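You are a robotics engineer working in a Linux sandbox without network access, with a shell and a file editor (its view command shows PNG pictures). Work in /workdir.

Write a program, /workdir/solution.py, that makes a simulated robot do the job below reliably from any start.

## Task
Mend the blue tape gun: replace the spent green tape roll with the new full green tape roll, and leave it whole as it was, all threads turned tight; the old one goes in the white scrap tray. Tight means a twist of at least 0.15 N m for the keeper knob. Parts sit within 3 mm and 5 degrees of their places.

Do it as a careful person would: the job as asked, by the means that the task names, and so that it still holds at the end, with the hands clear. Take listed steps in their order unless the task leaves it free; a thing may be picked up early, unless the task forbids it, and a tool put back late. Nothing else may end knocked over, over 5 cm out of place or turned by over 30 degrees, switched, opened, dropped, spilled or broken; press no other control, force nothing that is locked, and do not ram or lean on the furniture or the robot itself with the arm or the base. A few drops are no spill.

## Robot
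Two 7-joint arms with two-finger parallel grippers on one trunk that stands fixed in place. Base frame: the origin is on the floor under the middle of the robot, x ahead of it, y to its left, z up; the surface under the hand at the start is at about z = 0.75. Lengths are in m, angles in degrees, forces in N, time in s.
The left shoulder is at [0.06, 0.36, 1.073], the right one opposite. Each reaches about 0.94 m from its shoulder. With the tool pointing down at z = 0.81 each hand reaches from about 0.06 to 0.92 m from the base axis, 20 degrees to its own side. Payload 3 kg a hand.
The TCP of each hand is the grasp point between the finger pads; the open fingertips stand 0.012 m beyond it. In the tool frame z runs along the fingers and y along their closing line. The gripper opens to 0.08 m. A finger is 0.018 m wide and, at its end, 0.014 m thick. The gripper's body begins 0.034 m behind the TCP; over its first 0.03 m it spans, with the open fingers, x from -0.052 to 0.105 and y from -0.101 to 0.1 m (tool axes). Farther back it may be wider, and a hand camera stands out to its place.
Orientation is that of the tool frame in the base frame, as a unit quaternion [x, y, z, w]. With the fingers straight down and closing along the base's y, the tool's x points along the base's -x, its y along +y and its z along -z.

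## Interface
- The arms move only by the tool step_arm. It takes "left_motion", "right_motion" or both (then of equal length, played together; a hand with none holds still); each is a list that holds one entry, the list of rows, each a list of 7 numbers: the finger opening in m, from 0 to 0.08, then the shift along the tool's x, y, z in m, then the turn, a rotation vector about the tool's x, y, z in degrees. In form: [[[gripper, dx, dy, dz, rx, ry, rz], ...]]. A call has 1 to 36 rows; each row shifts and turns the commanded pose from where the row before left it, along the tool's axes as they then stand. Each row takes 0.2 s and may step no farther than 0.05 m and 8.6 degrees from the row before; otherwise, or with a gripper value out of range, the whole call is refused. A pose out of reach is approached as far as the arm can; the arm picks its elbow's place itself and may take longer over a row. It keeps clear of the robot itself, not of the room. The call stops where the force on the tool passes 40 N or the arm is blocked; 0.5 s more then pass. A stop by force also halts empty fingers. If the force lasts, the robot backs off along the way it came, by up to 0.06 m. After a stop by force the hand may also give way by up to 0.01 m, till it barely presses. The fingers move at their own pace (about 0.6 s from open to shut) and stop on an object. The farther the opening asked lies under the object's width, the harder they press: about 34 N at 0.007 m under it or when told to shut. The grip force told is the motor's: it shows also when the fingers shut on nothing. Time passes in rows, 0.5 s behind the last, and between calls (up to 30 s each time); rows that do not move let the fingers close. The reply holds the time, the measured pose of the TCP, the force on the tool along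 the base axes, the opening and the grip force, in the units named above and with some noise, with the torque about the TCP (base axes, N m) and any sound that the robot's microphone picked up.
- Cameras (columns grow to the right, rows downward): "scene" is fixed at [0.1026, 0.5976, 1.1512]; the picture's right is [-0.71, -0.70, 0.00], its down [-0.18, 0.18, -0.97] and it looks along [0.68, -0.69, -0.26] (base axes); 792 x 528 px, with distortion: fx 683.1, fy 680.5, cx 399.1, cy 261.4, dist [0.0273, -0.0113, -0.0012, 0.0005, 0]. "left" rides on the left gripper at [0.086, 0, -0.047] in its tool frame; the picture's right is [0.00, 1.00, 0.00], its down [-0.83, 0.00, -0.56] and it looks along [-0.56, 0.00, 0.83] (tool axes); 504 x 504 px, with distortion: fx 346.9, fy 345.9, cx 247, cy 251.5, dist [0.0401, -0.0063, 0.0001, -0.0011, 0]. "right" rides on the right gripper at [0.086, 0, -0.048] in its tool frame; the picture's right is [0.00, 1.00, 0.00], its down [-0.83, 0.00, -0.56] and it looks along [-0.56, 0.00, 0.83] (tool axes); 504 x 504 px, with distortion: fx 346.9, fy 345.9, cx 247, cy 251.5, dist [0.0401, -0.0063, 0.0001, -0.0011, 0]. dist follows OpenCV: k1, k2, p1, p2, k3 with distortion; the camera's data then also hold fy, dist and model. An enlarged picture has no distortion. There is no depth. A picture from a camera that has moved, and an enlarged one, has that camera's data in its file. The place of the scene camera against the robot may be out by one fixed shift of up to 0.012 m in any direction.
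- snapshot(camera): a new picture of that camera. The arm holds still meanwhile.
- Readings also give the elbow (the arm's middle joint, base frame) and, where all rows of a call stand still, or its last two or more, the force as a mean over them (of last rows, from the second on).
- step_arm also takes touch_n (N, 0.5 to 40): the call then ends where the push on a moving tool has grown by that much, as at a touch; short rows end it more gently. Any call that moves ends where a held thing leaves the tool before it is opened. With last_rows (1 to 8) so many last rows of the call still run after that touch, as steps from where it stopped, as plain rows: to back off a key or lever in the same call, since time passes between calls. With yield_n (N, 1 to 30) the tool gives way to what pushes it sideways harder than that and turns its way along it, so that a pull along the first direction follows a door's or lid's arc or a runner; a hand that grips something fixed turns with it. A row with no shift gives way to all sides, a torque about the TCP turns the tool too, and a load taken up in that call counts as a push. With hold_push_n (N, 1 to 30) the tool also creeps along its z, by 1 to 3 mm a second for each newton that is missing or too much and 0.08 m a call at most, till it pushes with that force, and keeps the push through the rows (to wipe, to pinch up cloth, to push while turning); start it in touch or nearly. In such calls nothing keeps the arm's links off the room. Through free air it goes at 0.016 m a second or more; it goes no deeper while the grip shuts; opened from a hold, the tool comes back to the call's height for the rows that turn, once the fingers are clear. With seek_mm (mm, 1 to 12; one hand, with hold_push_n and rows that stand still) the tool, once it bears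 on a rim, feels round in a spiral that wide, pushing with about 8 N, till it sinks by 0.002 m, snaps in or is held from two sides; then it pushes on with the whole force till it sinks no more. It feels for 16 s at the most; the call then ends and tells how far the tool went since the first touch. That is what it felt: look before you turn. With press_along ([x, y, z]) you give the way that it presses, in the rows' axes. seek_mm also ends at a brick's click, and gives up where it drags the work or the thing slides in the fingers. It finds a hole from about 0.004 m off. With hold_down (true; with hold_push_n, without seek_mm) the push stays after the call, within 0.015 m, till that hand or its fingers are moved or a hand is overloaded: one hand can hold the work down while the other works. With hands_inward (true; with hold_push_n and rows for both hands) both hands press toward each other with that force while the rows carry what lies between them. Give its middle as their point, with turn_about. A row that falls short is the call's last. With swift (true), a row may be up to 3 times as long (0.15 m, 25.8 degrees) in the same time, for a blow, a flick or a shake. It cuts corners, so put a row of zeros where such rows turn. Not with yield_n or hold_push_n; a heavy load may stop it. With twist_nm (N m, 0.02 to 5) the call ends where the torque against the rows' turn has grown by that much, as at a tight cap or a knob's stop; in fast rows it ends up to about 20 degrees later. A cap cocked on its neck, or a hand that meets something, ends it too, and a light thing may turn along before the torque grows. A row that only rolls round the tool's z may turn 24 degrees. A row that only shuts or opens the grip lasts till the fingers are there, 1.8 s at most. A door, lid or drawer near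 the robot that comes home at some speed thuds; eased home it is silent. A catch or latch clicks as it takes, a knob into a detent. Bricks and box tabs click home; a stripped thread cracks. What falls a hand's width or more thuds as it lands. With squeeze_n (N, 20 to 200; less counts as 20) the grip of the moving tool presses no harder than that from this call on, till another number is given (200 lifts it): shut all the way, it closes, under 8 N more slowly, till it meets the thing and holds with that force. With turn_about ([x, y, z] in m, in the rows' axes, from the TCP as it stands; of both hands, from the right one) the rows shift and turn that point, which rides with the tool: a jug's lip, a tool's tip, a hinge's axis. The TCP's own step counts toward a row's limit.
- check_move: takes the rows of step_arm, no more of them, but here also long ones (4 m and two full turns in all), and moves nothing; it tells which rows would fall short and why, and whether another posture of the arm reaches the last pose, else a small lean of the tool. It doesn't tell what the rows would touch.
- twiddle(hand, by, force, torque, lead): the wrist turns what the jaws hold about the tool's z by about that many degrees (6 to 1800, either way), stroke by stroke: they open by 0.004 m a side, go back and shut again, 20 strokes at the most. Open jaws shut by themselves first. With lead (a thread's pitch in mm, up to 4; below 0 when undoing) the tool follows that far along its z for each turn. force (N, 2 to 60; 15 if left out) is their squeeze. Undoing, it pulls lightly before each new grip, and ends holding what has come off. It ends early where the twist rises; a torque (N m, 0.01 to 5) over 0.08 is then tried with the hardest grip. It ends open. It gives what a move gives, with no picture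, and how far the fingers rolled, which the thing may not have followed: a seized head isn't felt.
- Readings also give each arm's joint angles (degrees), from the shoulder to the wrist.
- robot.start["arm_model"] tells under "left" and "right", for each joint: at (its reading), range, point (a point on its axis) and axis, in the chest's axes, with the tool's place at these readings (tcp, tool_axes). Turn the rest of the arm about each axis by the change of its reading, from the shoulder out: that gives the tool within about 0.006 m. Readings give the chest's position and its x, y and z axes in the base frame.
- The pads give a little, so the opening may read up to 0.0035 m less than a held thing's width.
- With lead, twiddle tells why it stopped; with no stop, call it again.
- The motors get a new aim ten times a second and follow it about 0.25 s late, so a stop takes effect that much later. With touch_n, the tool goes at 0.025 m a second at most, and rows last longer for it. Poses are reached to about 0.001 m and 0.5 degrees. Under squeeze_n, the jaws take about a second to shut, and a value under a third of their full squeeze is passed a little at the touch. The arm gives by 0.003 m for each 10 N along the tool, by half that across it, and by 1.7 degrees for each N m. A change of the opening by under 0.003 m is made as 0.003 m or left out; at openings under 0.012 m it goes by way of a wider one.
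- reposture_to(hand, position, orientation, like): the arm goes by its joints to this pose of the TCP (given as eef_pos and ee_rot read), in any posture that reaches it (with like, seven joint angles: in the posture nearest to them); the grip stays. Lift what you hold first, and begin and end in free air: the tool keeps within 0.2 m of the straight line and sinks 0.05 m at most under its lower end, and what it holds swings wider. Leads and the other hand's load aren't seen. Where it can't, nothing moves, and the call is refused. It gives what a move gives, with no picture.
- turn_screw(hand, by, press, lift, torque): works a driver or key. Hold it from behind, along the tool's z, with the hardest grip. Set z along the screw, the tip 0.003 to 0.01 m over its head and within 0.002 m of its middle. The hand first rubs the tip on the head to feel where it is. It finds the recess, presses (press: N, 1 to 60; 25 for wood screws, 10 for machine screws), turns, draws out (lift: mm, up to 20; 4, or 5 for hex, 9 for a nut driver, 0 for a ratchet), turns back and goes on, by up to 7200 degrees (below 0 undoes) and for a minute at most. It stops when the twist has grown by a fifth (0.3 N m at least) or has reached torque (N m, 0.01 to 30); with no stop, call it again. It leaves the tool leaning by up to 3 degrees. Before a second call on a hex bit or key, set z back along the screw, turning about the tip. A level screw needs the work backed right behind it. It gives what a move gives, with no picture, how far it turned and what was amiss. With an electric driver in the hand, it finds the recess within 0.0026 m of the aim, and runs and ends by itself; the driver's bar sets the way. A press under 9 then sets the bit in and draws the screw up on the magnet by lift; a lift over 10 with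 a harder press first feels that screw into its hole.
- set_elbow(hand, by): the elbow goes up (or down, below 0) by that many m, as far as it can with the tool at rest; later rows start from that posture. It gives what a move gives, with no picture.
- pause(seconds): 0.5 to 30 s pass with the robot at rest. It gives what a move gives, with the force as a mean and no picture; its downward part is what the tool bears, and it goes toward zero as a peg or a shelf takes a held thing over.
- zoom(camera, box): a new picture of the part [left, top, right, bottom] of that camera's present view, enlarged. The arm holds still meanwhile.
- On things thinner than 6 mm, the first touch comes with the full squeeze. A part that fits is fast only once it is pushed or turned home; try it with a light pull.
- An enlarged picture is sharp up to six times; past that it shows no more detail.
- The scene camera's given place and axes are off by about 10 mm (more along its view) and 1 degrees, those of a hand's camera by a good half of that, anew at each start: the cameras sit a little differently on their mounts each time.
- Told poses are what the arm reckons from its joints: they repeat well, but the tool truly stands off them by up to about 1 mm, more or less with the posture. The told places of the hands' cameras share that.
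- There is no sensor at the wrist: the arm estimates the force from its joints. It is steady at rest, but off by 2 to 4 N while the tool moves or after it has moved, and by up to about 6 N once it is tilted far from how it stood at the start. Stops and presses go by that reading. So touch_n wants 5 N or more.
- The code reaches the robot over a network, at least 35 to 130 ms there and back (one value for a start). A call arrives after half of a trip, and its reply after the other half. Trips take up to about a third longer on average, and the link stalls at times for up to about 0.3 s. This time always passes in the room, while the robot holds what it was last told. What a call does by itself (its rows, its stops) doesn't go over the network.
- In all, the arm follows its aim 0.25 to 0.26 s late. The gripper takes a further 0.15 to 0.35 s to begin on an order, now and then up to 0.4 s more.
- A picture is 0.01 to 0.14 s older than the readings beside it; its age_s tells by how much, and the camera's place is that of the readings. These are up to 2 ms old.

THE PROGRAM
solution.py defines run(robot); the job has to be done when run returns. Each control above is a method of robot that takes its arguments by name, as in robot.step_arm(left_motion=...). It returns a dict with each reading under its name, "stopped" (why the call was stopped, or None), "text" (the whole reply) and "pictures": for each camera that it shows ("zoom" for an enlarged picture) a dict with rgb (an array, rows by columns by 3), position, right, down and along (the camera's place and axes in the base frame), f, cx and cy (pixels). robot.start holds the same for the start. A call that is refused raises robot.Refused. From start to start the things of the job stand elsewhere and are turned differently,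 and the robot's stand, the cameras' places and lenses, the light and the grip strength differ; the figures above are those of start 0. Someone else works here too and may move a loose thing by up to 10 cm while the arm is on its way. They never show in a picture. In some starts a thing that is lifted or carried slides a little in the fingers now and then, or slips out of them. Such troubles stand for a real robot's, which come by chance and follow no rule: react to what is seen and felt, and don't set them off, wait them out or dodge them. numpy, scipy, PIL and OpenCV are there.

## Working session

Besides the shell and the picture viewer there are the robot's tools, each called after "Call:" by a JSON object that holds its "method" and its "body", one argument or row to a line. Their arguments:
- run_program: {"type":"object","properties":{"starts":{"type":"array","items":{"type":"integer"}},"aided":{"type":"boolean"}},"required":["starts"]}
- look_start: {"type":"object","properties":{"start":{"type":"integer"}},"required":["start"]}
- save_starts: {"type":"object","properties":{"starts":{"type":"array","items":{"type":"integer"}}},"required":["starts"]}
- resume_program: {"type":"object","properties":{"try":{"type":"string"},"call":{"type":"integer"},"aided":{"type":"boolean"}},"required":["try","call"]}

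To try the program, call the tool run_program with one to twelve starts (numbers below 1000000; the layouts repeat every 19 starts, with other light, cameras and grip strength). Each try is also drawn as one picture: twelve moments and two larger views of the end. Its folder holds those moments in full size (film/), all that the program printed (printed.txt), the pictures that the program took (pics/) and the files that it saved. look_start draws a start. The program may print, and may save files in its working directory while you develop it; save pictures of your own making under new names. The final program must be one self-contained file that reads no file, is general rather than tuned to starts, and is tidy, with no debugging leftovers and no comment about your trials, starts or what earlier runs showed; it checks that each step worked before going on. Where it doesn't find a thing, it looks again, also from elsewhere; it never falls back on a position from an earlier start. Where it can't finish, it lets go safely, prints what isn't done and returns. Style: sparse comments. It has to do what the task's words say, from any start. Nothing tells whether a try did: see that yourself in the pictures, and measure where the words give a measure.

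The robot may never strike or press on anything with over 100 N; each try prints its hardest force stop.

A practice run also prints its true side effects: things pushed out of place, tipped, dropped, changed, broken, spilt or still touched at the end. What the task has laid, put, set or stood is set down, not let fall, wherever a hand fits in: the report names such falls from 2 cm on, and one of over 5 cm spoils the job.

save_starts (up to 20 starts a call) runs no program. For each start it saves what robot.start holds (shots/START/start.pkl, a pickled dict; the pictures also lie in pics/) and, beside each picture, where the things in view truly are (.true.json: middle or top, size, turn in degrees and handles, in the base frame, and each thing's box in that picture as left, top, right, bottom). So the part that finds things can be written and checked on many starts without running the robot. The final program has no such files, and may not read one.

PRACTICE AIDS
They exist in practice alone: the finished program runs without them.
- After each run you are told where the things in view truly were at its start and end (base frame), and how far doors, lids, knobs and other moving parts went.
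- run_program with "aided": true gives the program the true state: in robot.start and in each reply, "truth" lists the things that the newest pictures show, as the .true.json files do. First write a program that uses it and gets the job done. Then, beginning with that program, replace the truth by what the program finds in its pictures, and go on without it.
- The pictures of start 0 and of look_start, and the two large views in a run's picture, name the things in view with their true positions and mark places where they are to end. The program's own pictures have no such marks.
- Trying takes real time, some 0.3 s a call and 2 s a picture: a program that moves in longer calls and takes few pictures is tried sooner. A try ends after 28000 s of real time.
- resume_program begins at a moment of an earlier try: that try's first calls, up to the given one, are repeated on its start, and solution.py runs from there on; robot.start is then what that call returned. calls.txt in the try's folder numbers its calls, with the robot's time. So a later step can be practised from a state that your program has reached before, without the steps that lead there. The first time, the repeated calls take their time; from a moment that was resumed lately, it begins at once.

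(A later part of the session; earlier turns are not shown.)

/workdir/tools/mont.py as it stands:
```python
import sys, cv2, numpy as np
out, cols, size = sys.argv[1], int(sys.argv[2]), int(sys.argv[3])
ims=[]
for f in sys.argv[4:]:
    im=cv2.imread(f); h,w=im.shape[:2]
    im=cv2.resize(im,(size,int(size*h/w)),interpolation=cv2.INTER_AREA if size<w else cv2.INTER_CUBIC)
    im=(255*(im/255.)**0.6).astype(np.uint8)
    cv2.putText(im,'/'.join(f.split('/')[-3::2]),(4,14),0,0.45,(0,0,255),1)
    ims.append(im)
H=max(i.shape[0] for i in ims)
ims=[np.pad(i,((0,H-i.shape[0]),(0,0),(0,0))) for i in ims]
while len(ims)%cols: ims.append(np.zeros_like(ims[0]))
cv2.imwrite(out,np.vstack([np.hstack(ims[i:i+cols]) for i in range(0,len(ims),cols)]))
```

```bash
cd /workdir && cat src/things.py
```

```text
# ---------------------------------------------------------------- the things of the job

WIDTH = 0.048                   # of a roll
FLANGE_Z = TABLE + 0.013        # the gun lies on its side, hub upward
ROLL_Z = FLANGE_Z + WIDTH
DISC_Z = TABLE + 0.064          # top of the knob's disc when tight
THREAD = 0.0076                 # how far the knob travels on its thread
STUD_TIP = 0.0055               # how much higher it rests when its bore misses the stud
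BOSS = 0.0184                   # how far its grip stands over the disc
PITCH = 1.25                    # mm
HANDLE = (0.0445, 0.178)        # where to hold the gun, in its own axes from the hub
TALL = [(0, 0), (0.08, -0.02), (0.1, 0.03), (0.03, 0.085), (0.07, 0.085)]   # its high parts, likewise
PLATE_Z, HANDLE_Z, TRAY_Z = TABLE + 0.068, TABLE + 0.037, TABLE + 0.004


@dataclass(eq=False)
class Part:
    """A round part. Its place is the middle of its top face (of the disc, for the knob)."""
    name: str
    patches: list
    rims: list
    height: float               # of that face over what the part stands on
    arm_out: float              # the grip's distance from the axis
    grip_up: float              # the grip's height over that face
    thick: float                # between the pads
    opening: float
    radius: float
    skin: Skin = None
    share: float = 0.35         # of its rims that must show
    yaws: tuple = (0.0,)

    def guess(self, view, near, half, top):
        patches = [(feature, top - drop, outline, weight) for feature, drop, outline, weight in self.patches]
        return match(view, patches, near, half, self.yaws)[:2]

    def fit(self, view, xy, top, free=LOOSE, tilt=(0, 0)):
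        circle = Circle(view, self.rims, at(xy, top), free, 0.007, tilt)
        return circle if circle.share > self.share and abs(circle.z - top) < 0.03 else None

    def find(self, view, near, half, top, free=LOOSE):
        score, xy = self.guess(view, near, half, top)
        return self.fit(view, xy, top, free) if score > 0.3 else None

    def find_uncalibrated(self, view, near, top):
        """As find, but the camera may see the part well above or under its true height."""
        return best_of(self.find(view, near, 0.03, top + error) for error in (0, -0.015, 0.015))

    def find_askew(self, view, near, half, top):
        """As find, but the part may also lean on something."""
        score, xy = self.guess(view, near, half, top)
        if score < 0.15:
            return None
        level = self.fit(view, xy, top)
        if level is not None and level.share > self.share + 0.15:
            return level
        leaning = best_of(self.fit(view, xy, top, TILTING, 9 * heading(way)) for way in range(0, 360, 60))
        return leaning if leaning and (level is None or leaning.share > level.share + 0.15) else level

    def spot(self, view, near, half):
        """A rough place on the table, from afar."""
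        score, xy = self.guess(view, near, half, TABLE + self.height)
        return xy if score > 0.9 or score > 0.45 and self.fit(view, xy, TABLE + self.height) else None


def near_side(outline):
    return lambda a, s: outline(a, s) & (a > 0.6 * abs(s))


def roll_skin(radius):
    faces = [((radius + 0.04) / 2, end * WIDTH / 2, 0, end * (radius - 0.04)) for end in (-1, 1)]
    return Skin("green", 0.25, [(radius, z * WIDTH / 12, WIDTH / 6, 0) for z in range(-5, 6, 2)] + faces)


KNOB = Part("keeper knob",
            [("grey", 0, band(0, 0.042), 1), ("grey", 0, band(0.046, 0.056), -1)],
            [Rim("chroma", 0.0437, 0.0015), Rim("red", 0.0045, top=BOSS)],
            height=0.0025, arm_out=0.0, grip_up=0.015, thick=0.0295, opening=0.048, radius=0.0437, share=0.55)
FULL = Part("full roll",
            [("green", 0, band(0.042, 0.049), 1), ("green", 0, band(0.028, 0.038), -1)],
            [Rim("greener", 0.0402), Rim("redder", 0.0497, WIDTH)],
            height=WIDTH, arm_out=0.044, grip_up=-0.008, thick=0.013, opening=0.054, radius=0.0503,
            skin=roll_skin(0.0503))
SPENT = Part("spent roll",
             [("green", WIDTH / 2, near_side(band(0.038, 0.045)), 1), ("green", 0, band(0.028, 0.038), -1),
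              ("green", WIDTH, near_side(band(0.044, 0.052)), -0.5),
              ("green", 0, lambda a, s: near_side(band(0.043, 0.05))(-a, s), -1)],
             [Rim("red", 0.038), Rim("redder", 0.0412, WIDTH)],
             height=WIDTH, arm_out=0.0395, grip_up=-0.006, thick=0.0045, opening=0.02, radius=0.0413,
             skin=roll_skin(0.0413), yaws=tuple(range(0, 360, 30)))
FLANGE = [Rim("warmer", 0.0425, 0.002)]

GUN = [("blue", PLATE_Z, box(0.066, 0.116, -0.032, 0.04), 0.4),
       ("blue", PLATE_Z, box(0.01, 0.079, 0.075, 0.1), 0.35),
       ("blue", PLATE_Z, box(0.12, 0.13, -0.034, 0.04), -0.2),
       ("blue", PLATE_Z, box(0.06, 0.118, -0.046, -0.036), -0.2),
       ("blue", PLATE_Z, box(0.008, 0.081, 0.104, 0.114), -0.2),
       ("blue", PLATE_Z, box(0.084, 0.094, 0.073, 0.102), -0.15),
       ("grey", HANDLE_Z, box(0.028, 0.061, 0.115, 0.2), 0.25),
       ("grey", HANDLE_Z, lambda a, s: box(0.023, 0.033, 0.12, 0.18)(abs(a - HANDLE[0]), s), -0.25)]
TRAY = [("pale", TABLE + 0.032, frame(0, 0.07), 1), ("pale", TABLE + 0.032, frame(0.076, 0.092), -1)]


def find_gun(view, near, half):
    """The hub's place and the way from the hub to the roller side, or None."""
    _, xy, yaw = match(view, GUN, near, half, range(-180, 180, 10), 0.21)
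    score, xy, yaw = match(view, GUN, xy, 0.012, yaw + np.arange(-6.0, 6.1), 0.21)
    return (xy, yaw) if score > 0.5 else None


def find_roll(view, near, half, roll, other):
    """The rough place of a green roll, however it lies, apart from the one at other; or None."""
    x, y = grid(near, half + 0.04)
    green = np.nan_to_num(view.sample("green", np.dstack([x, y, np.full_like(x, TABLE + 0.03)])))
    for _ in range(3):
        green[np.hypot(x - other[0], y - other[1]) < 0.065] = 0
        amount = cv2.blur(green, (41, 41), borderType=cv2.BORDER_CONSTANT)
        peak = np.unravel_index(amount.argmax(), amount.shape)
        if amount[peak] < 0.03:
            break
        other = x[peak], y[peak]
        pose = Pose([view], roll.skin, other)
        if pose.share > 0.45:
            return pose.xy
    return None


class FallenKnob:
    """The knob in any pose, from views all round it: they agree on the mouth of its bore, then on its rim."""

    def __init__(self, views, near):
        x, y = grid(near, 0.14)
        cells = np.concatenate([np.dstack([x, y, np.full_like(x, TABLE + z)]) for z in np.arange(0.01, 0.1, CELL)])
        seen = np.nan_to_num([view.sample("pit", cells) for view in views]).reshape(len(views), -1)
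        cells, votes = cells.reshape(-1, 3), seen.sum(0) - seen.max(0)
        close = np.linalg.norm(cells - cells[votes.argmax()], axis=1) < 0.012
        mouth = np.average(cells[close], 0, (votes[close] - 0.7 * votes.max()).clip(1e-9))
        tilts = [(a, b, 0) for a in range(-84, 85, 3) for b in range(-84, 85, 3) if np.hypot(a, b) < 85]
        turns = Rot.from_rotvec(tilts, degrees=True).inv().as_matrix()
        scores = []
        for depth in (BOSS, 0):
            rim = mouth + (KNOB.radius * SPOKES[::4] - depth * UP) @ turns
            scores.append(np.sort([np.nan_to_num(view.sample("edge", rim)).mean(1) for view in views], 0)[-3:].mean(0))
        flipped, best = np.unravel_index(np.argmax(scores), np.shape(scores))
        self.found, self.flipped = votes.max() > 0.6 and np.max(scores) > 0.7, bool(flipped)
        self.axis, self.slant = turns[best][2], np.linalg.norm(tilts[best])
        self.centre = mouth if flipped else mouth - BOSS * self.axis
        self.xy, self.z = self.centre[:2], self.centre[2]


def find_tray(view, near, half):
    score, xy, yaw = match(view, TRAY, near, half, range(0, 90, 6), 0.14)
    return (xy, yaw) if score > 0.68 else None


def tray_stands(view, xy, yaw):
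    """Whether as much of the tray as is in sight is still at that place."""
    u, v = grid((0, 0), 0.095)
    plane = u[..., None] * at(heading(yaw), 0) + v[..., None] * at(heading(yaw + 90), 0)
    score = 0
    for feature, z, outline, weight in TRAY:
        value = view.sample(feature, at(xy, z) + plane)
        shown = value[outline(u, v) & np.isfinite(value)]
        score += weight * shown.sum() / (len(shown) + 5)
    return score > 0.55


def find_flange(view, near, share):
    circle = Circle(view, FLANGE, at(near, FLANGE_Z), LEVEL, 0.008)
    return circle if circle.share > share else None


def free_spot(view, wish, room):
    """The place nearest to the wish with that much bare table round it, or None."""
    x, y = grid(wish, 0.25)
    floor = np.dstack([x, y, np.full_like(x, TABLE)])
    clutter = sum(view.sample(feature, floor) for feature in ("grey", "green", "blue"))
    bare = cv2.blur(np.nan_to_num(clutter, nan=1.0), (3, 3)) < 0.4
    clear = cv2.distanceTransform(np.pad(bare, 1).astype(np.uint8), cv2.DIST_L2, 5)[1:-1, 1:-1] * CELL
    cost = np.hypot(x - wish[0], y - wish[1]) + 3 * np.maximum(room - clear, 0)
    best = np.unravel_index(cost.argmin(), cost.shape)
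    return np.array([x[best], y[best]]) if clear[best] > 0.7 * room else None
```

```bash
cd /workdir && cat src/motion.py
```

```text
# ---------------------------------------------------------------- arms

DOWN = Rot.from_quat([0, 1, 0, 0])
SHOULDER = {"left": np.array([0.06, 0.36]), "right": np.array([0.06, -0.36])}
REACH = 0.775                   # from the shoulder, with the tool straight down
CLEAR_Z = TABLE + 0.135         # from here up a hand and its load pass over everything
EASY_POSTURE = [0, 12, 0, 105, 0, 65, 0]


class Failure(Exception):
    pass


def attitude(yaw, lean):
    return Rot.from_rotvec(at(lean, 0), degrees=True) * Rot.from_euler("z", yaw, degrees=True) * DOWN


class Arm:
    """A hand that points down, turned by yaw, and leans outward only where it must to reach."""

    def __init__(self, robot, side):
        self.robot, self.side = robot, side
        self.mount, self.gains = np.zeros(6), colour_gains(robot.start["pictures"][side]["rgb"])
        self.load, self.offset = None, np.zeros(3)      # the part held, and its place in the tool's axes
        self.note(robot.start)
        self.grip = min(self.gap, 0.08)
        self.sync()

    def note(self, reply):
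        self.pos = np.array(reply[self.side + "_eef_pos"], float)
        self.rot = Rot.from_quat(reply[self.side + "_ee_rot"])
        self.gap = reply[self.side + "_finger_gap"]
        self.joints = reply[self.side + "_joint angles"]
        return reply

    def sync(self):
        """Takes the measured pose as the commanded one; the joints tell how far the wrist is wound."""
        pointing = self.rot.apply(UP)
        axis = np.cross(-UP, pointing)
        sine = max(np.linalg.norm(axis), 1e-9)
        lean = np.degrees(np.arctan2(sine, -pointing[2])) * axis / sine
        level = Rot.from_rotvec(-lean, degrees=True) * self.rot
        wound = self.joints[0] + self.joints[2] - self.joints[6]
        self.aim, self.lean = self.pos.copy(), lean[:2]
        self.yaw = wrap(bearing(-level.apply([1, 0, 0])), wound if self.side == "right" else -wound)

    def play(self, rows, **options):
        for i in range(0, len(rows), 36):
            part = [[float(v) for v in row] for row in rows[i:i + 36]]
            reply = self.note(self.robot.step_arm(**{self.side + "_motion": [part]}, **options))
            cut_short = reply["stopped"] or "out of reach" in reply["text"]
            if cut_short or "hold_push_n" in options:
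                self.sync()
            if cut_short:
                return False
        return True

    def move(self, pos=None, yaw=None, lean=None, speed=0.24, **options):
        pos = self.aim if pos is None else np.array(pos, float)
        yaw = self.yaw if yaw is None else yaw
        lean = self.lean if lean is None else np.array(lean, float)
        count = max(np.linalg.norm(pos - self.aim) / (0.2 * speed),
                    (abs(yaw - self.yaw) + np.linalg.norm(lean - self.lean)) / 8.4)
        steps = np.ones(max(1, int(np.ceil(count))))
        if count > 2 and "touch_n" not in options:
            steps = np.r_[1 / 3, 2 / 3, steps[1:], 2 / 3, 1 / 3]
        p0, r0, rows = self.aim, attitude(self.yaw, self.lean), []
        for s in np.cumsum(steps) / steps.sum():
            p = self.aim + s * (pos - self.aim)
            r = attitude(self.yaw + s * (yaw - self.yaw), self.lean + s * (lean - self.lean))
            rows.append([self.grip, *r0.inv().apply(p - p0), *(r0.inv() * r).as_rotvec(degrees=True)])
            p0, r0 = p, r
        self.aim, self.yaw, self.lean = pos, yaw, lean
        return self.play(rows, **options)

    def jaws(self, grip, **options):
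        self.grip = min(grip, 0.08)
        self.play([[self.grip, 0, 0, 0, 0, 0, 0]] * 3, **options)

    def twist(self, by, torque):
        """Rolls the tool slowly, clockwise above 0; tells how far it got before the twist rose, None if it didn't."""
        start = self.yaw
        rows = [[self.grip, 0, 0, 0, 0, 0, 4 * np.sign(by)]] * round(abs(by) / 4)
        reply = self.note(self.robot.step_arm(**{self.side + "_motion": [rows]}, twist_nm=torque))
        self.sync()
        return abs(start - self.yaw) if "torque grew" in (reply["stopped"] or "") else None

    def twiddle(self, by, force, **options):
        lead = PITCH if by > 0 else -PITCH
        reply = self.note(self.robot.twiddle(hand=self.side, by=round(by), force=force, lead=lead, **options))
        self.grip = min(self.gap, 0.08)
        self.sync()
        return reply["stopped"] or ""

    def distance(self, xy):
        return apart(xy, SHOULDER[self.side])

    def lean_for(self, xy):
        out = (xy[:2] - SHOULDER[self.side]) / self.distance(xy)
        return np.clip((self.distance(xy) - REACH) / 0.0032, 0, 26) * np.array([out[1], -out[0]])

    def yaw_for(self, xy, wish, play):
        """The yaw nearest to the wish within that much of the middle of the wrist's range."""
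        middle = bearing(xy - SHOULDER[self.side]) + (42 if self.side == "right" else -42)
        return middle + np.clip(wrap(wish - middle), -play, play)

    def rise(self):
        return self.aim[2] > CLEAR_Z - 0.002 or self.move(at(self.aim, CLEAR_Z), speed=0.1 if self.load else 0.2)

    def travel(self, pos, yaw=None, grip=None, lean=None):
        """Goes up, across and down."""
        if apart(pos, self.aim) > 0.012 and not self.rise():
            return False
        self.grip = self.grip if grip is None else grip
        across = pos if apart(pos, self.aim) <= 0.012 else at(pos, max(pos[2], CLEAR_Z))
        goal = across, self.yaw if yaw is None else yaw, self.lean_for(pos) if lean is None else lean
        speed = 0.16 if self.load else 0.24
        arrived = self.move(*goal, speed) or self.untwist() and self.move(*goal, speed)
        return arrived and (across[2] == pos[2] or self.move(pos))

    def untwist(self):
        """Brings an arm whose shoulder or wrist has flipped back to an easy posture; false if neither has."""
        if max(abs(self.joints[0]), abs(self.joints[4])) < 90 and self.joints[5] > 5:
            return False
        self.move(at(self.aim, TABLE + 0.25))
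        place = at(SHOULDER[self.side] + (0.6, 0), TABLE + 0.3)
        try:
            self.note(self.robot.reposture_to(hand=self.side, position=place.tolist(),
                                              orientation=DOWN.as_quat().tolist(), like=EASY_POSTURE))
        except self.robot.Refused:
            return False
        self.sync()
        return True

    def lower(self, z, touch=6):
        """Goes down to z or to a touch; true if nothing was in the way."""
        return self.move(at(self.aim, z), speed=0.04, touch_n=touch) or self.pos[2] < z + 0.0015

    def grab(self, pos, yaw, lean, thick):
        """Comes in along the leaning fingers, grips and draws back; true if it holds something that thick."""
        opening, held, lean = thick + 0.028, False, lean + self.lean_for(pos)
        above = pos + attitude(yaw, lean).apply([0, 0, -0.05])
        if self.travel(above, yaw, min(opening, 0.08), lean):
            self.move(pos, speed=0.04, touch_n=6)
            self.jaws(0.0)
            held = abs(self.gap - thick) < 0.004 and self.move(above, speed=0.04, touch_n=12)
            if not held:
                self.jaws(opening)
                self.move(above, speed=0.06)
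        self.rise()
        return held

    def holds(self, part):
        return abs(self.gap - part.thick) < 0.003

    def look(self, bare=False):
        """A picture with the fingers and the load masked out, unless bare."""
        view = View(self.robot.snapshot(camera=self.side)["pictures"][self.side], self.mount, self.gains)
        if bare:
            return view
        margin = 5 if self.mount.any() else 20
        for side in (-1, 1):
            finger = [(x, side * (self.gap / 2 + y), z) for x in (-0.011, 0.011)
                      for y, z in ((-0.001, 0.013), (0.016, 0.013), (-0.001, -0.036), (0.035, -0.036))]
            view.hide(self.pos + self.rot.apply(finger), margin)
        if self.load:
            ring = self.pos + self.rot.apply(self.offset) + 0.053 * SPOKES
            view.hide(np.r_[ring, ring - self.load.height * UP], margin)
        return view

    def look_round(self, xy, turns=(0, -65, 65)):
        views = []
        for turn in turns:
            yaw = bearing(xy - SHOULDER[self.side]) + turn
            self.travel(at(xy - 0.06 * heading(yaw), TABLE + 0.2), yaw, 0.08)
            views.append(self.look())
        return views

    def learn_mount(self, circles, z):
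        """Calibrates the camera on views of one level circle at that height; false if they don't agree."""
        mount, misfit = calibrate([circle.sighting for circle in circles], at(circles[-1].xy, z))
        if misfit > 0.0004 or np.linalg.norm(mount) > 0.05:
            return False
        self.mount = mount
        return True

    def inspect(self):
        """Measures how the load sits in the fingers; None if it isn't seen there."""
        view, closing = self.look(bare=True), self.rot.apply([0, 1, 0])[:2]
        free = np.r_[LOOSE, [[0, 0, 0, *closing]]]
        guess = self.pos + self.rot.apply(self.offset)
        best = best_of(Circle(view, self.load.rims, guess, free, 0.007, tilt * closing) for tilt in (0, -7, 7))
        return best if best.share > 0.12 else None
```

```bash
cd /workdir && cat src/job.py
```

```text
# ---------------------------------------------------------------- the job

TIGHT = 0.27                    # N m
SQUEEZE = 28                    # N; the pads slip on the knob before its thread is harmed
REST = {"left": at((0.48, 0.38), TABLE + 0.3), "right": at((0.42, -0.46), TABLE + 0.3)}
LOOKOUTS = [(0.54, -0.14), (0.54, 0.28), (0.5, -0.4), (0.32, -0.15), (0.32, 0.2), (0.7, -0.2), (0.7, 0.3), (0.5, 0.55)]
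# Views for calibration: shift along the tool's y, height over the knob, turn against the gun.
SURVEY = [(0, 0.155, 0), (0.075, 0.13, 0), (-0.075, 0.13, 0), (0, 0.05, 0),
          (0, 0.085, 80), (0, 0.05, 160), (0, 0.155, 160)]


class Job:
    def __init__(self, robot):
        self.left, self.right = Arm(robot, "left"), Arm(robot, "right")
        self.hub, self.forward = None, None
        self.seen = {}          # where parts were last seen or put
        self.knob_spot, self.roll_spot = None, None
        self.steadied = False

    # ---- getting about and finding things

    def use(self, arm):
        """Gets the other hand out of the way, unless it is steadying the gun."""
        if arm is self.left:
            self.release_gun()
        other = self.right if arm is self.left else self.left
        if not self.steadied and np.linalg.norm(other.aim - REST[other.side]) > 0.01:
            other.travel(REST[other.side], yaw=0.0)
        return arm

    def arm_for(self, xy):
        return self.use(self.right if self.right.distance(xy) < max(REACH, self.left.distance(xy)) else self.left)

    def search(self, name, finder, near=None):
        """Looks down where the thing should be, then from the lookouts all over the table."""
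        if near is not None:
            arm = self.use(self.left if self.right.distance(near) > 0.85 or near[1] > 0.2 else self.right)
            arm.travel(at(near - (0.07, 0), TABLE + 0.25), yaw=0.0)
            found = finder(arm.look(), near, 0.16)
            if found is not None:
                return found
        self.release_gun()
        spots = np.array(LOOKOUTS) + (0.12, 0)
        for spot in spots if near is None else sorted(spots, key=lambda xy: apart(xy, near)):
            arm = self.use(self.left if spot[1] > 0 else self.right)
            arm.travel(at(spot - (0.12, 0), TABLE + 0.33), yaw=0.0)
            found = finder(arm.look(), spot, 0.3)
            if found is not None:
                return found
        raise Failure(f"the {name} is nowhere to be seen")

    def locate(self, part):
        self.seen[part] = self.search(part.name, part.spot, self.seen[part])

    def locate_gun(self):
        near = None if self.hub is None else self.on_gun(0.03, 0.03)
        self.hub, self.forward = self.search("blue tape gun", find_gun, near)

    def on_gun(self, ahead, along):
        return self.hub + ahead * heading(self.forward) + along * heading(self.forward + 90)

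    def find_room(self, wish):
        arm = self.use(self.right)
        for shift in ((-0.03, 0), (-0.08, -0.08), (-0.08, 0.08)):
            arm.travel(at(wish + shift, TABLE + 0.3), yaw=0.0)
            spot = free_spot(arm.look(), wish, 0.08)
            if spot is not None:
                return spot
        raise Failure("there is no free place on the table")

    def sight_hub(self, finder):
        """Fits what is on the hub from right above it, and takes that as the hub's place."""
        for _ in range(4):
            self.use(self.right).travel(at(self.hub, CLEAR_Z - 0.01), self.forward + 90, KNOB.opening)
            circle = finder(self.right.look())
            if circle is None:
                before = self.hub
                self.release_gun()
                self.locate_gun()
                if apart(before, self.hub) < 0.006:
                    return None
                continue
            moved, self.hub = apart(circle.xy, self.hub), circle.xy
            if moved < 0.006:
                return circle
        return None

    def sight(self, part, top, free=LOOSE):
        return self.sight_hub(lambda view: part.find(view, self.hub, 0.02, top, free))

    def survey(self):
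        """Finds the gun, and learns the right camera's true seat from views of the knob."""
        for _ in range(4):
            self.locate_gun()
            circles = []
            for shift, up, turn in SURVEY:
                yaw = self.forward + turn
                self.use(self.right).travel(at(self.hub + shift * heading(yaw + 90), DISC_Z + up), yaw, 0.08)
                knob = KNOB.find_uncalibrated(self.right.look(), self.hub, DISC_Z)
                if knob is not None:
                    circles.append(knob)
                    self.hub = knob.xy
            if len(circles) >= len(SURVEY) - 2 and self.right.learn_mount(circles, DISC_Z):
                return
        raise Failure("the keeper knob can't be made out on the gun")

    # ---- steadying the gun

    def steady_gun(self):
        """The left fingers close loosely round the handle, so that the gun can't turn with the knob."""
        arm = self.left
        for _ in range(3):
            if self.steadied:
                return
            self.locate_gun()
            self.right.travel(at(self.on_gun(-0.05, -0.05), TABLE + 0.2))
            # The wrist leans away from the hub to leave room for the right hand.
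            spot, away = self.on_gun(*HANDLE), heading(self.forward + 180)
            lean = arm.lean_for(spot) + max(0, 11 - arm.lean_for(spot) @ away) * away
            arm.travel(at(spot, HANDLE_Z + 0.06), self.forward - 90, 0.08, lean)
            if arm.lower(HANDLE_Z + 0.002, touch=8):
                arm.jaws(0.0, squeeze_n=20)
                self.steadied = 0.034 < arm.gap < 0.05
            arm.jaws(arm.gap + 0.003 if self.steadied else 0.08, squeeze_n=200)
            if not self.steadied:
                arm.rise()
        if not self.steadied:
            raise Failure("the gun's handle can't be held")

    def release_gun(self):
        if self.steadied:
            self.steadied = False
            self.left.jaws(0.08)
            self.left.travel(REST["left"], yaw=0.0)

    # ---- picking up and putting down

    def clear_yaw(self, arm, xy, usual):
        """Beside the gun, the yaw that turns the gripper's short side to it."""
        tall = min((self.on_gun(*place) for place in TALL), key=lambda place: apart(place, xy))
        return arm.yaw_for(xy, bearing(tall - xy), 150) if 0.06 < apart(tall, xy) < 0.15 else usual

    def pick(self, arm, part, xy, top=None, yaw=None):
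        """Closes in on the part by sight, grips it (a roll by its wall) and lifts it."""
        top = TABLE + part.height if top is None else top
        side, low = 1 if arm is self.left else -1, False
        self.use(arm)
        for _ in range(8):
            if not low:
                turn = self.clear_yaw(arm, xy, bearing(xy - SHOULDER[arm.side]) - 90 * side if yaw is None else yaw)
            outward = -side * part.arm_out * heading(turn + 90)
            arm.travel(at(xy + outward, top + part.grip_up + (0.04 if low else 0.11)), turn, part.opening)
            found = part.find_askew(arm.look(), xy, 0.02 if low else 0.12, top)
            if found is None:
                if not low:
                    return False
                low = False
                continue
            moved, xy = apart(found.xy, xy), found.xy
            self.seen[part] = xy
            if arm.mount.any() and abs(found.z - top) > 0.004:
                top = max(found.z, TABLE + part.height)
            if low and moved < 0.003:
                break
            low = moved < (0.01 if low else 0.02)
        else:
            return False
        goal = top + part.grip_up
        if arm.move(at(xy + outward, arm.aim[2])) and (arm.lower(goal) or arm.pos[2] < goal + 0.007):
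            arm.jaws(0.0)
            if arm.holds(part):
                arm.load, arm.offset = part, np.array([0, side * part.arm_out, arm.pos[2] - top])
                arm.rise()
                return self.still_holds(arm)
            arm.jaws(part.opening)
        arm.rise()
        return False

    def pick_askew(self, arm, part, pose, attempt):
        """Grips a leaning part at sides that stand upright, with the hand leaning as far as it well can."""
        most = 35 if attempt % 4 < 2 else 15
        way, slant = bearing(pose.axis), min(pose.slant - 4, most, 200 * max(arm.distance(pose.xy) - 0.36, 0.06))
        yaw = arm.yaw_for(pose.xy, way, 155)
        across = attitude(yaw, pose.slant * heading(way + 90)).apply([0, 1, 0])
        side = np.sign(across[:2] @ (pose.xy - self.on_gun(0.06, 0.03))) * (-1) ** attempt
        grip = pose.centre + (part.height / 2 + part.grip_up - 0.002) * pose.axis + side * part.arm_out * across
        if arm.grab(grip, yaw, slant * heading(way + 90), part.thick):
            arm.load = part
            arm.offset = np.array([0, -side * part.arm_out, part.grip_up + 0.0004 * (pose.slant - slant - 10)])

    def still_holds(self, arm):
        if arm.load and not arm.holds(arm.load):
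            self.let_go(arm)
        return arm.load is not None

    def let_go(self, arm):
        self.seen[arm.load] = (arm.pos + arm.rot.apply(arm.offset))[:2]
        arm.jaws(arm.load.thick + 0.016)
        arm.load = None
        arm.rise()

    def carry(self, arm, xy, yaw=None):
        """Brings the load's axis over xy; false if the load was lost on the way."""
        yaw = arm.yaw_for(xy, arm.yaw, 130) if yaw is None else yaw
        for _ in range(3):
            if not self.still_holds(arm):
                return False
            if arm.travel(at(xy - attitude(yaw, (0, 0)).apply(arm.offset)[:2], CLEAR_Z), yaw):
                return self.still_holds(arm)
        raise Failure(f"the way with the {arm.load.name} is blocked")

    def set_down(self, arm, floor=TABLE):
        """Lowers the load and lets go once it stands; false if it is lost or finds no floor at that height."""
        standing = floor + arm.load.height + arm.offset[2]
        arm.move(at(arm.aim, standing + 0.03), speed=0.12)
        for touch in (5, 8, 8):
            if not self.still_holds(arm):
                return False
            arm.lower(standing - 0.012, touch)
            if arm.pos[2] < standing + 0.004:
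                break
        if not standing - 0.009 < arm.pos[2] < max(standing, floor + arm.load.height + arm.load.grip_up) + 0.018:
            arm.rise()
            return False
        self.let_go(arm)
        return True

    def put_aside(self, arm, spot, yaw=None):
        """True once the load is set down there or near by; false if it was lost."""
        for shift in ((0, 0), (-0.06, 0), (-0.06, 0.08)):
            if not self.carry(arm, spot + shift, yaw):
                return False
            if self.set_down(arm):
                return True
        raise Failure("there is no room to put a part down")

    def sits_square(self, arm, limit=3):
        """Measures the load in the fingers anew; true if it is still upright."""
        held = arm.inspect()
        if held is not None:
            arm.offset = arm.rot.inv().apply(held.centre - arm.pos)
        return held is not None and held.slant < limit

    # ---- the knob

    def grip_knob(self):
        """Puts the open fingers round the knob where it sits on the stud, and tells its height."""
        for _ in range(4):
            knob = self.sight(KNOB, DISC_Z + THREAD / 2)
            if knob is None:
                return None
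            self.steady_gun()
            self.right.untwist()
            if apart(self.right.aim, knob.xy) < 0.007:
                self.right.move(at(knob.xy, knob.z + KNOB.grip_up + 0.025))
                if self.right.lower(knob.z + KNOB.grip_up):
                    return knob.z
                self.release_gun()
        return None

    def rests_on_thread(self, height):
        """Whether the knob only lies on the thread's start, where it can't be turned back but lifts off."""
        if height < DISC_Z + THREAD - 0.0005:
            return False
        self.right.jaws(0.0)
        return self.right.twist(-40, 0.2) is not None

    def unscrew(self):
        """Turns the knob off the stud and lifts it; the hand stays empty if the knob isn't found there."""
        arm, stalls, last = self.right, 0, -np.inf
        while stalls < 4:
            height = self.grip_knob()
            self.seen[KNOB] = self.hub
            if height is None:
                return
            stalls, last = stalls + int(height < last + 0.0004), max(height, last)
            if self.rests_on_thread(height) or "come off" in arm.twiddle(-1800, min(20 + 20 * stalls, 60)):
                arm.jaws(0.0)
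                arm.load, arm.offset = KNOB, np.array([0, 0, KNOB.grip_up])
                arm.rise()
                return
        raise Failure("the keeper knob doesn't come off")

    def recover_knob(self, attempt):
        """Looks round where the knob was lost and, unless it lies flat on the table, lays it at its spot."""
        arm, near = self.right, self.seen[KNOB]
        self.release_gun()
        knob = FallenKnob(arm.look_round(near, range(-110, 170, 55)), near)
        if not knob.found:
            return self.locate(KNOB)
        self.seen[KNOB] = knob.xy
        if knob.flipped:
            raise Failure("the keeper knob has fallen on its back")
        if knob.slant < 7 and apart(knob.xy, self.hub) < 0.007:
            self.unscrew()
        elif knob.z > TABLE + 0.007:
            self.pick_askew(arm, KNOB, knob, attempt)
        self.put_aside(arm, self.knob_spot, self.forward + 90)

    def pick_knob(self):
        for attempt in range(8):
            if self.pick(self.right, KNOB, self.seen[KNOB], yaw=self.forward + 90):
                return
            self.recover_knob(attempt)
        raise Failure("the keeper knob can't be picked up")

    def park_knob(self):
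        for _ in range(8):
            if self.put_aside(self.right, self.knob_spot, self.forward + 90):
                return
            self.pick_knob()
        raise Failure("the keeper knob keeps slipping")

    def remove_knob(self):
        self.knob_spot = self.find_room(self.on_gun(-0.21, -0.04))
        self.steady_gun()
        self.unscrew()
        self.park_knob()

    def set_on_stud(self):
        """Lowers the held knob on to the stud as far as the thread; false if it doesn't get there."""
        arm = self.right
        if not (self.carry(arm, self.on_gun(-0.1, -0.02), self.forward + 90) and self.sits_square(arm)
                and self.carry(arm, self.hub)):
            return False
        # A first touch beside the bore finds the stud's tip, however far the knob has slid in the fingers.
        over, tip = arm.aim[:2], DISC_Z + THREAD + STUD_TIP + arm.offset[2]
        arm.move(at(over + 0.006 * heading(arm.yaw + 90), tip + 0.015), speed=0.12)
        if not arm.lower(tip - 0.008):
            tip = arm.pos[2]
            arm.move(at(arm.aim, tip + 0.003))
            arm.move(at(over, tip + 0.003))
            arm.lower(tip - 2 * STUD_TIP)
            if arm.pos[2] > tip - STUD_TIP + 0.002:
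                arm.play([[arm.grip, 0, 0, 0, 0, 0, 0]] * 5, hold_push_n=8, seek_mm=5)
            if abs(tip - STUD_TIP - arm.pos[2]) < 0.002 and arm.holds(KNOB):
                arm.offset[2] = arm.pos[2] - DISC_Z - THREAD
                return True
        arm.move(yaw=arm.yaw + 25)      # frees the thread, should it have caught
        arm.rise()
        return False

    def snug(self):
        """Short strokes till the twist rises, and rises again at once in the next stroke."""
        arm, rose, tight = self.right, False, False
        for _ in range(12):
            arm.move(yaw=self.forward + 120)
            arm.jaws(0.0, squeeze_n=SQUEEZE)
            if not arm.holds(KNOB):
                break
            turned = arm.twist(60, TIGHT)
            tight, rose = rose and turned is not None and turned < 30, turned is not None
            if tight:
                arm.move(yaw=arm.yaw - 6)
                break
            arm.jaws(0.042)
        arm.jaws(KNOB.opening, squeeze_n=200)
        return tight

    def tighten(self):
        """Screws the knob down; true if the twist rose with the knob at its old height."""
        arm, stalls, last = self.right, 0, np.inf
        if apart(arm.offset, (0, 0)) > 0.0015 or arm.offset[2] > KNOB.grip_up + 0.003:
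            self.let_go(arm)
        while stalls < 3:
            height = DISC_Z + THREAD if arm.load else self.grip_knob()
            if height is None:
                break
            stalls, last = stalls + int(height > last - 0.0003), min(height, last)
            arm.load, to_go = None, 360e3 * (height - DISC_Z) / PITCH
            if to_go > 400:
                arm.twiddle(min(to_go - 280, 1800), 20, torque=TIGHT)
            elif self.snug():
                knob = self.sight(KNOB, DISC_Z)
                return knob is not None and knob.z < DISC_Z + 0.0015
        return False

    def refit_knob(self):
        for attempt in range(10):
            self.steady_gun()
            if self.sight(FULL, ROLL_Z) is None:
                raise Failure("the full roll isn't on the hub")
            if not self.pick(self.right, KNOB, self.seen[KNOB], yaw=self.forward + 90):
                self.recover_knob(attempt)
                continue
            if self.set_on_stud():
                if self.tighten():
                    return
                self.unscrew()
            self.park_knob()
        raise Failure("the keeper knob doesn't go on")

    # ---- the rolls

    def study(self, roll):
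        """Finds a roll and tells how it lies, from three views round it."""
        other, near = SPENT if roll is FULL else FULL, self.seen[roll]
        for _ in range(4):
            xy = self.search(roll.name, lambda *where: find_roll(*where, roll, self.seen[other]), near)
            arm = self.arm_for(xy)
            views = arm.look_round(xy)
            if not arm.mount.any():
                circles = [roll.find_uncalibrated(view, xy, TABLE + WIDTH) for view in views]
                if all(circle and circle.share > 0.6 for circle in circles) and arm.learn_mount(circles, TABLE + WIDTH):
                    for view in views:
                        view.seat(arm.mount)
            pose, rival = (Pose(views, kind.skin, xy) for kind in (roll, other))
            if rival.score > 1.03 * pose.score and rival.share > 0.45:
                self.seen[other] = rival.xy
            elif pose.share > 0.45:
                self.seen[roll] = pose.xy
                return pose
            else:
                near = None
        raise Failure(f"the {roll.name} can't be made out")

    def tip_over(self, arm, roll, pose):
        """Takes a roll that lies on its side by its faces, and tips it on to one of them at the free spot."""
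        way, out = bearing(pose.axis), bearing(self.roll_spot - SHOULDER[arm.side])
        yaw, lean = wrap(way + 90, arm.yaw_for(pose.xy, 0, 0), 180), (pose.slant - 85) * heading(way + 90)
        if arm.grab(pose.centre + attitude(yaw, lean).apply([0, 0, 0.009 - roll.radius]), yaw, lean, WIDTH):
            arm.move(at(arm.aim, TABLE + 0.2), speed=0.1)
            yaw = wrap(out + 90, arm.yaw_for(self.roll_spot, yaw, 60), 180)
            arm.travel(at(self.roll_spot, TABLE + 0.2), yaw, lean=42 * heading(out + 90))
            self.seen[roll] = arm.aim[:2]
            if arm.gap > 0.03:
                arm.move(at(arm.aim, TABLE + 0.13), speed=0.12)
                arm.lower(TABLE + 0.06)
            arm.jaws(0.08)
            arm.move(arm.aim + arm.rot.apply([0, 0, -0.04]), speed=0.06)
            arm.rise()

    def stand_up(self, roll):
        """Finds a roll and sees to it that it stands on its face where the right hand reaches it."""
        self.release_gun()
        for attempt in range(8):
            pose = self.study(roll)
            arm, top = self.arm_for(pose.xy), pose.centre[2] + WIDTH / 2
            if pose.slant > 62:
                self.tip_over(arm, roll, pose)
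            elif pose.slant > 10:
                self.pick_askew(arm, roll, pose, attempt)
            elif top > TABLE + WIDTH + 0.011:
                self.pick(arm, roll, pose.xy, top)
            elif self.right.distance(pose.xy) > REACH:
                self.pick(arm, roll, pose.xy)
            else:
                return
            if self.put_aside(arm, self.roll_spot) and pose.slant < 10:
                return
        raise Failure(f"the {roll.name} can't be stood up")

    def scrap_spent_roll(self):
        arm, yaw = self.right, self.forward + 90
        self.roll_spot = self.find_room(self.on_gun(-0.21, 0.11))
        tray, turn = self.search("scrap tray", find_tray, self.on_gun(-0.04, -0.22))
        self.sight(SPENT, ROLL_Z)
        self.seen.update({SPENT: self.hub, FULL: self.on_gun(0.08, 0.38)})
        self.pick(arm, SPENT, self.hub, ROLL_Z, yaw)
        for _ in range(8):
            if self.carry(arm, tray + 0.03 * heading(yaw), yaw) and tray_stands(arm.look(), tray, turn):
                self.sits_square(arm)
                if self.carry(arm, tray + 0.008 * heading(yaw - 90)):
                    self.set_down(arm, TRAY_Z)
            self.put_aside(arm, self.roll_spot)
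            self.stand_up(SPENT)
            tray, turn = self.search("scrap tray", find_tray, tray)
            if apart(self.seen[SPENT], tray) < 0.05:
                return
            self.pick(arm, SPENT, self.seen[SPENT], yaw=yaw)
        raise Failure("the spent roll doesn't get into the tray")

    def seat_roll(self):
        """Presses the roll on the hub home with shut fingers, if need be; true once it sits flat on the flange."""
        arm = self.right
        for _ in range(4):
            roll = self.sight(FULL, ROLL_Z, TILTING)
            if roll is None:
                return False
            if roll.z < ROLL_Z + 0.0015 and roll.slant < 2:
                return True
            high = bearing(-roll.tilt.apply(UP)[:2]) if roll.slant > 1 else self.forward + 180
            arm.travel(at(roll.xy + 0.045 * heading(high), roll.z + 0.035), wrap(high, self.forward + 90, 180), 0.0)
            arm.lower(ROLL_Z + 0.008, touch=20)
            arm.rise()
        return False

    def slide_on_hub(self):
        """Lowers the held roll over the hub and lets go; false if it doesn't get down."""
        arm = self.right
        if not (self.carry(arm, self.hub, self.forward + 90) and self.sits_square(arm) and self.carry(arm, self.hub)):
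            return False
        flange = find_flange(arm.look(), self.hub, 0.22)
        if flange is None or apart(flange.xy, self.hub) > 0.004:
            return False
        seated = ROLL_Z + arm.offset[2]
        arm.move(at(arm.aim, seated + WIDTH + 0.004), speed=0.06)
        arm.lower(seated - 0.004, touch=15)
        if seated - 0.0035 < arm.pos[2] < seated + 0.015:
            self.let_go(arm)
            return True
        arm.rise()
        return False

    def mount_full_roll(self):
        arm = self.right
        for _ in range(8):
            self.stand_up(FULL)
            if self.sight_hub(lambda view: find_flange(view, self.hub, 0.4)) is None:
                raise Failure("the hub isn't free")
            if self.pick(arm, FULL, self.seen[FULL]):
                self.slide_on_hub()
                if not self.put_aside(arm, self.roll_spot) and self.seat_roll():
                    return
        raise Failure("the full roll doesn't get on to the hub")

    def withdraw(self):
        for arm in (self.right, self.left):
            if arm.load:
                try:
                    self.put_aside(arm, self.knob_spot if arm.load is KNOB else self.roll_spot)
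                except Failure:
                    arm.lower(TABLE + 0.01)
                    self.let_go(arm)
        self.right.travel(REST["right"], yaw=0.0)
        self.release_gun()
        self.left.travel(REST["left"], yaw=0.0)


def run(robot):
    job = Job(robot)
    steps = [("find the blue tape gun", job.survey),
             ("take the keeper knob off", job.remove_knob),
             ("put the spent roll in the scrap tray", job.scrap_spent_roll),
             ("put the full roll on the hub", job.mount_full_roll),
             ("screw the keeper knob on tight", job.refit_knob)]
    try:
        while steps:
            steps[0][1]()
            steps.pop(0)
    except (Failure, robot.Refused) as trouble:
        print(f"Stopped: {trouble}. Not done: {'; '.join(name for name, _ in steps)}.")
    finally:
        job.withdraw()
```

```bash
cd /workdir && cat tools/off.py tools/ed.py build.sh && cat tools/ev_knob.py | head -60 && ls runs | tail -30 && ls runs/050_start153/pics | wc -l
```

```text
"""Offline views from the pics folder of a clean run."""
import json, glob, sys, time
import numpy as np, cv2
for _f in ('head','vision','things'): exec(open(f'/workdir/src/{_f}.py').read())
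np.set_printoptions(precision=4,suppress=True,linewidth=170)
CAM=np.array([[0,1,0],[-0.829,0,-0.559],[-0.559,0,0.829]]).T
def pic(f):
    p=json.load(open(f)); p['rgb']=cv2.imread(f[:-5]+'.png')[...,::-1]; return p
def tool(p):
    R=np.array([p[k] for k in('right','down','along')]).T@CAM.T; rot=Rot.from_matrix(R)
    return np.array(p['position'])-rot.apply([0.086,0,-0.0475]),rot
def pview(f,mount,gains,gap=0.048):
    p=pic(f); v=View(p,mount,gains); pos,rot=tool(p)
    if gap is not None:
        for s in(-1,1): v.hide(pos+rot.apply([(x,s*(gap/2+y),z) for x in(-0.011,0.011) for y,z in((-0.001,0.013),(0.016,0.013),(-0.001,-0.036),(0.035,-0.036))]),5 if mount.any() else 20)
    return v,pos,rot
def mount_of(run):
    fs=sorted(glob.glob(f'/workdir/runs/{run}/pics/*_right.json')); g=colour_gains(pic(fs[0])['rgb']); cs=[]
    hub=tool(pic(fs[2]))[0][:2]
    for f in fs[2:9]:
        k=KNOB.find_uncalibrated(pview(f,np.zeros(6),g,0.08)[0],hub,DISC_Z)
        if k: cs.append(k); hub=k.xy
    return calibrate([c.sighting for c in cs],at(cs[-1].xy,DISC_Z))[0],g
class Ed:
    def __init__(s, f): s.f='/workdir/src/'+f+'.py'; s.t=open(s.f).read()
    def __enter__(s): return s
    def __exit__(s, e, *a):
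        if e is None: open(s.f,'w').write(s.t)
    def sub(s,a,b):
        assert s.t.count(a)==1,(a,s.t.count(a)); s.t=s.t.replace(a,b)
    def between(s,a,b,new):
        i=s.t.index(a); j=s.t.index(b,i); s.t=s.t[:i]+new+s.t[j:]
#!/bin/sh
cd /workdir
cat src/head.py src/vision.py src/things.py src/motion.py src/job.py > final.py
if [ "$1" = final ]; then cp final.py solution.py; else cat final.py src/dev.py $2 > solution.py; fi
python -m py_compile solution.py && wc -l solution.py
import json, glob, sys, time
import numpy as np, cv2
for _f in ('head','vision','things'): exec(open(f'/workdir/src/{_f}.py').read())
np.set_printoptions(precision=3,suppress=True,linewidth=170)
def dview(f):
    j=json.load(open(f)); p=j['cam']; p['rgb']=cv2.imread(f[:-5]+'.png')[...,::-1]
    v=View(p,np.array(j['extra']['mount']),np.array(j['extra']['gains']))
    pos,rot=np.array(j['pos']),Rot.from_quat(j['rot'])
    for s in (-1,1):
        v.hide(pos+rot.apply([(x,s*(j['gap']/2+y),z) for x in (-0.011,0.011) for y,z in ((-0.001,0.013),(0.016,0.013),(-0.001,-0.036),(0.035,-0.036))]),5)
    return v,j
def triples(pattern='/workdir/runs/*/d*_right.json'):
    fs=[f for f in sorted(glob.glob(pattern)) if json.load(open(f)).get('extra',{}).get('where','').endswith('lay_knob_flat')]
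    return [fs[i:i+3] for i in range(0,len(fs),3)]
if __name__=='__main__':
  for t in triples():
    vs,js=zip(*map(dview,t)); k=js[0]['truth'].get('keeper knob')
    near=np.mean([np.array(j['pos'][:2])-0.06*Rot.from_quat(j['rot']).apply([1,0,0])[:2] for j in js],0)
    print(t[0][14:], 'truth',k and (k['centre'],k['tilt']),'near',near)
    t0=time.time()
    for c in [near]+[near+0.075*heading(w) for w in range(0,360,60)]:
        p=Pose(vs,KNOB.skin,c,0.045); tilt=p.slant*heading(bearing(p.axis)+90)
        cs=[Circle(v,KNOB.rims,p.centre,TILTING,0.004,tilt) for v in vs]
        print('    ',p.centre,'slant %.0f way %.0f share %.2f score %.2f'%(p.slant,bearing(p.axis),p.share,p.score),np.array([c.share for c in cs]))
    print('    time',round(time.time()-t0,1))
044_start121
045_start121
046_start132
046_start133
046_start134
046_start135
046_start136
046_start137
046_start138
046_start139
046_start140
046_start141
046_start142
046_start143
047_start142
048_start142
049_start142
050_start144
050_start145
050_start146
050_start147
050_start148
050_start149
050_start150
050_start151
050_start152
050_start153
050_start154
050_start155
051_start151
242
```

```bash
cd /workdir && python tools/mont.py view/k153.png 2 500 runs/050_start153/pics/191_right.png runs/050_start153/pics/200_right.png runs/050_start153/pics/207_right.png runs/050_start153/pics/224_right.png; cat src/dev.py
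```

```text
# ================= development only
import json as _json, builtins as _b, traceback as _tb, sys as _sys
def _log(*a):
    with open('log.txt', 'a') as f: _b.print(*a, file=f)
np.set_printoptions(precision=4, suppress=True, linewidth=200)
def _where():
    return '/'.join(f.name for f in _tb.extract_stack() if f.name in vars(Job) and f.name not in ('use',))
class _Spy:
    def __init__(s, robot):
        s.r, s.start, s.Refused, s.n, s.last, s.truth = robot, dict(robot.start), robot.Refused, 0, dict(robot.start), {}
        if not all(c in (s.start.get('pictures') or {}) for c in ('left', 'right')):
            if 'right_eef_pos' not in s.start: s.start = dict(robot.pause(seconds=0.5)); s.last = dict(s.start)
            s.start['pictures'] = {c: {'rgb': np.zeros((4, 4, 3))} for c in ('left', 'right')}
    def __getattr__(s, name):
        def call(**kw):
            r = getattr(s.r, name)(**kw); s.n += 1
            for t in r.get('truth') or []:
                if 'centre' in t: s.truth[t['name']] = t
            if name == 'snapshot':
                c = kw['camera']; p = r['pictures'][c]; f = f'd{s.n:03d}_{c}'
                cv2.imwrite(f + '.png', p['rgb'][..., ::-1])
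                _json.dump({'cam': {k: (v.tolist() if hasattr(v, 'tolist') else v) for k, v in p.items() if k != 'rgb'}, 'side': c, 'pos': list(s.last[c + '_eef_pos']), 'rot': list(s.last[c + '_ee_rot']), 'gap': s.last[c + '_finger_gap'], 'truth': s.truth, 'extra': {'where': _where(), 'mount': getattr(_JOB[0], c).mount.tolist(), 'gains': getattr(_JOB[0], c).gains.tolist()}}, open(f + '.json', 'w'), default=lambda v: v.tolist())
                _log(f'{s.n:3d} look {c} [{_where()}]', ' '.join(f"{n[0].upper()}{t['centre']}{t.get('tilt')}".replace(', ', ' ').replace('0.', '.') + (f"@{t['yaw']:.0f}" if n[0] in 'kb' else '') for n, t in sorted(s.truth.items()) if n.split()[0] in ('keeper', 'spent', 'full', 'blue', 'white')))
                return r
            s.last.update(r)
            h = kw.get('hand') or ('left' if 'left_motion' in kw else 'right')
            o = {k: v for k, v in kw.items() if 'motion' not in k and k != 'hand'}
            notes = [l[:150] for l in r['text'].split('\n') if not l.startswith(('left_', 'right_', 'chest', 't:')) and 'joints allow' not in l]
            _log(f"{s.n:3d} {h[0]} {name[:4]} t={r['t']}", np.array(r[h + '_eef_pos']), 'F', np.array(r[h + '_contact_force']).round(1), 'Mz', r[h + '_wrist_torque'][2], 'gap', r[h + '_finger_gap'], r[h + '_finger_force'], 'J' + ','.join('%.0f' % v for v in r[h + '_joint angles']), o or '', notes or '', f'[{_where()}]')
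            return r
        return call
_JOB = []
_job_init = Job.__init__
def _init(self, robot): _JOB.append(self); _job_init(self, robot)
Job.__init__ = _init
def _wrap(f, show):
    def g(*a, **k):
        out = f(*a, **k); _log('      ', show(out, a)); return out
    return g
_circle_init = Circle.__init__
def _ci(self, view, rims, *a, **k):
    _circle_init(self, view, rims, *a, **k); _log('         circle', rims[0].feature, self.centre, 'share %.2f slant %.1f' % (self.share, self.slant))
Circle.__init__ = _ci
match = _wrap(match, lambda o, a: f'  match {a[1][0][0]} {o[0]:.2f} {o[1]} {o[2]}')
calibrate = _wrap(calibrate, lambda o, a: f'calibrate {o}')
free_spot = _wrap(free_spot, lambda o, a: f'free {o} wish {a[1]}')
Job.sits_square = _wrap(Job.sits_square, lambda o, a: f'sits_square {o} {a[1].offset}')
tray_stands = _wrap(tray_stands, lambda o, a: f'tray_stands {o}')
_pose_init = Pose.__init__
def _pi(self, views, skin, *a):
    _pose_init(self, views, skin, *a); _log('         pose', len(views), [p.radius for p in (FULL, SPENT) if p.skin is skin][0], self.centre, 'slant %.0f way %.0f share %.2f score %.3g' % (self.slant, bearing(self.axis), self.share, self.score))
Pose.__init__ = _pi
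_fk_init = FallenKnob.__init__
def _fi(self, *a):
    _fk_init(self, *a); _log('         fallen', self.found, self.flipped, self.centre, 'slant %.0f way %.0f' % (self.slant, bearing(self.axis)))
FallenKnob.__init__ = _fi
_run = run
def run(robot):
    _run(_Spy(robot))
```

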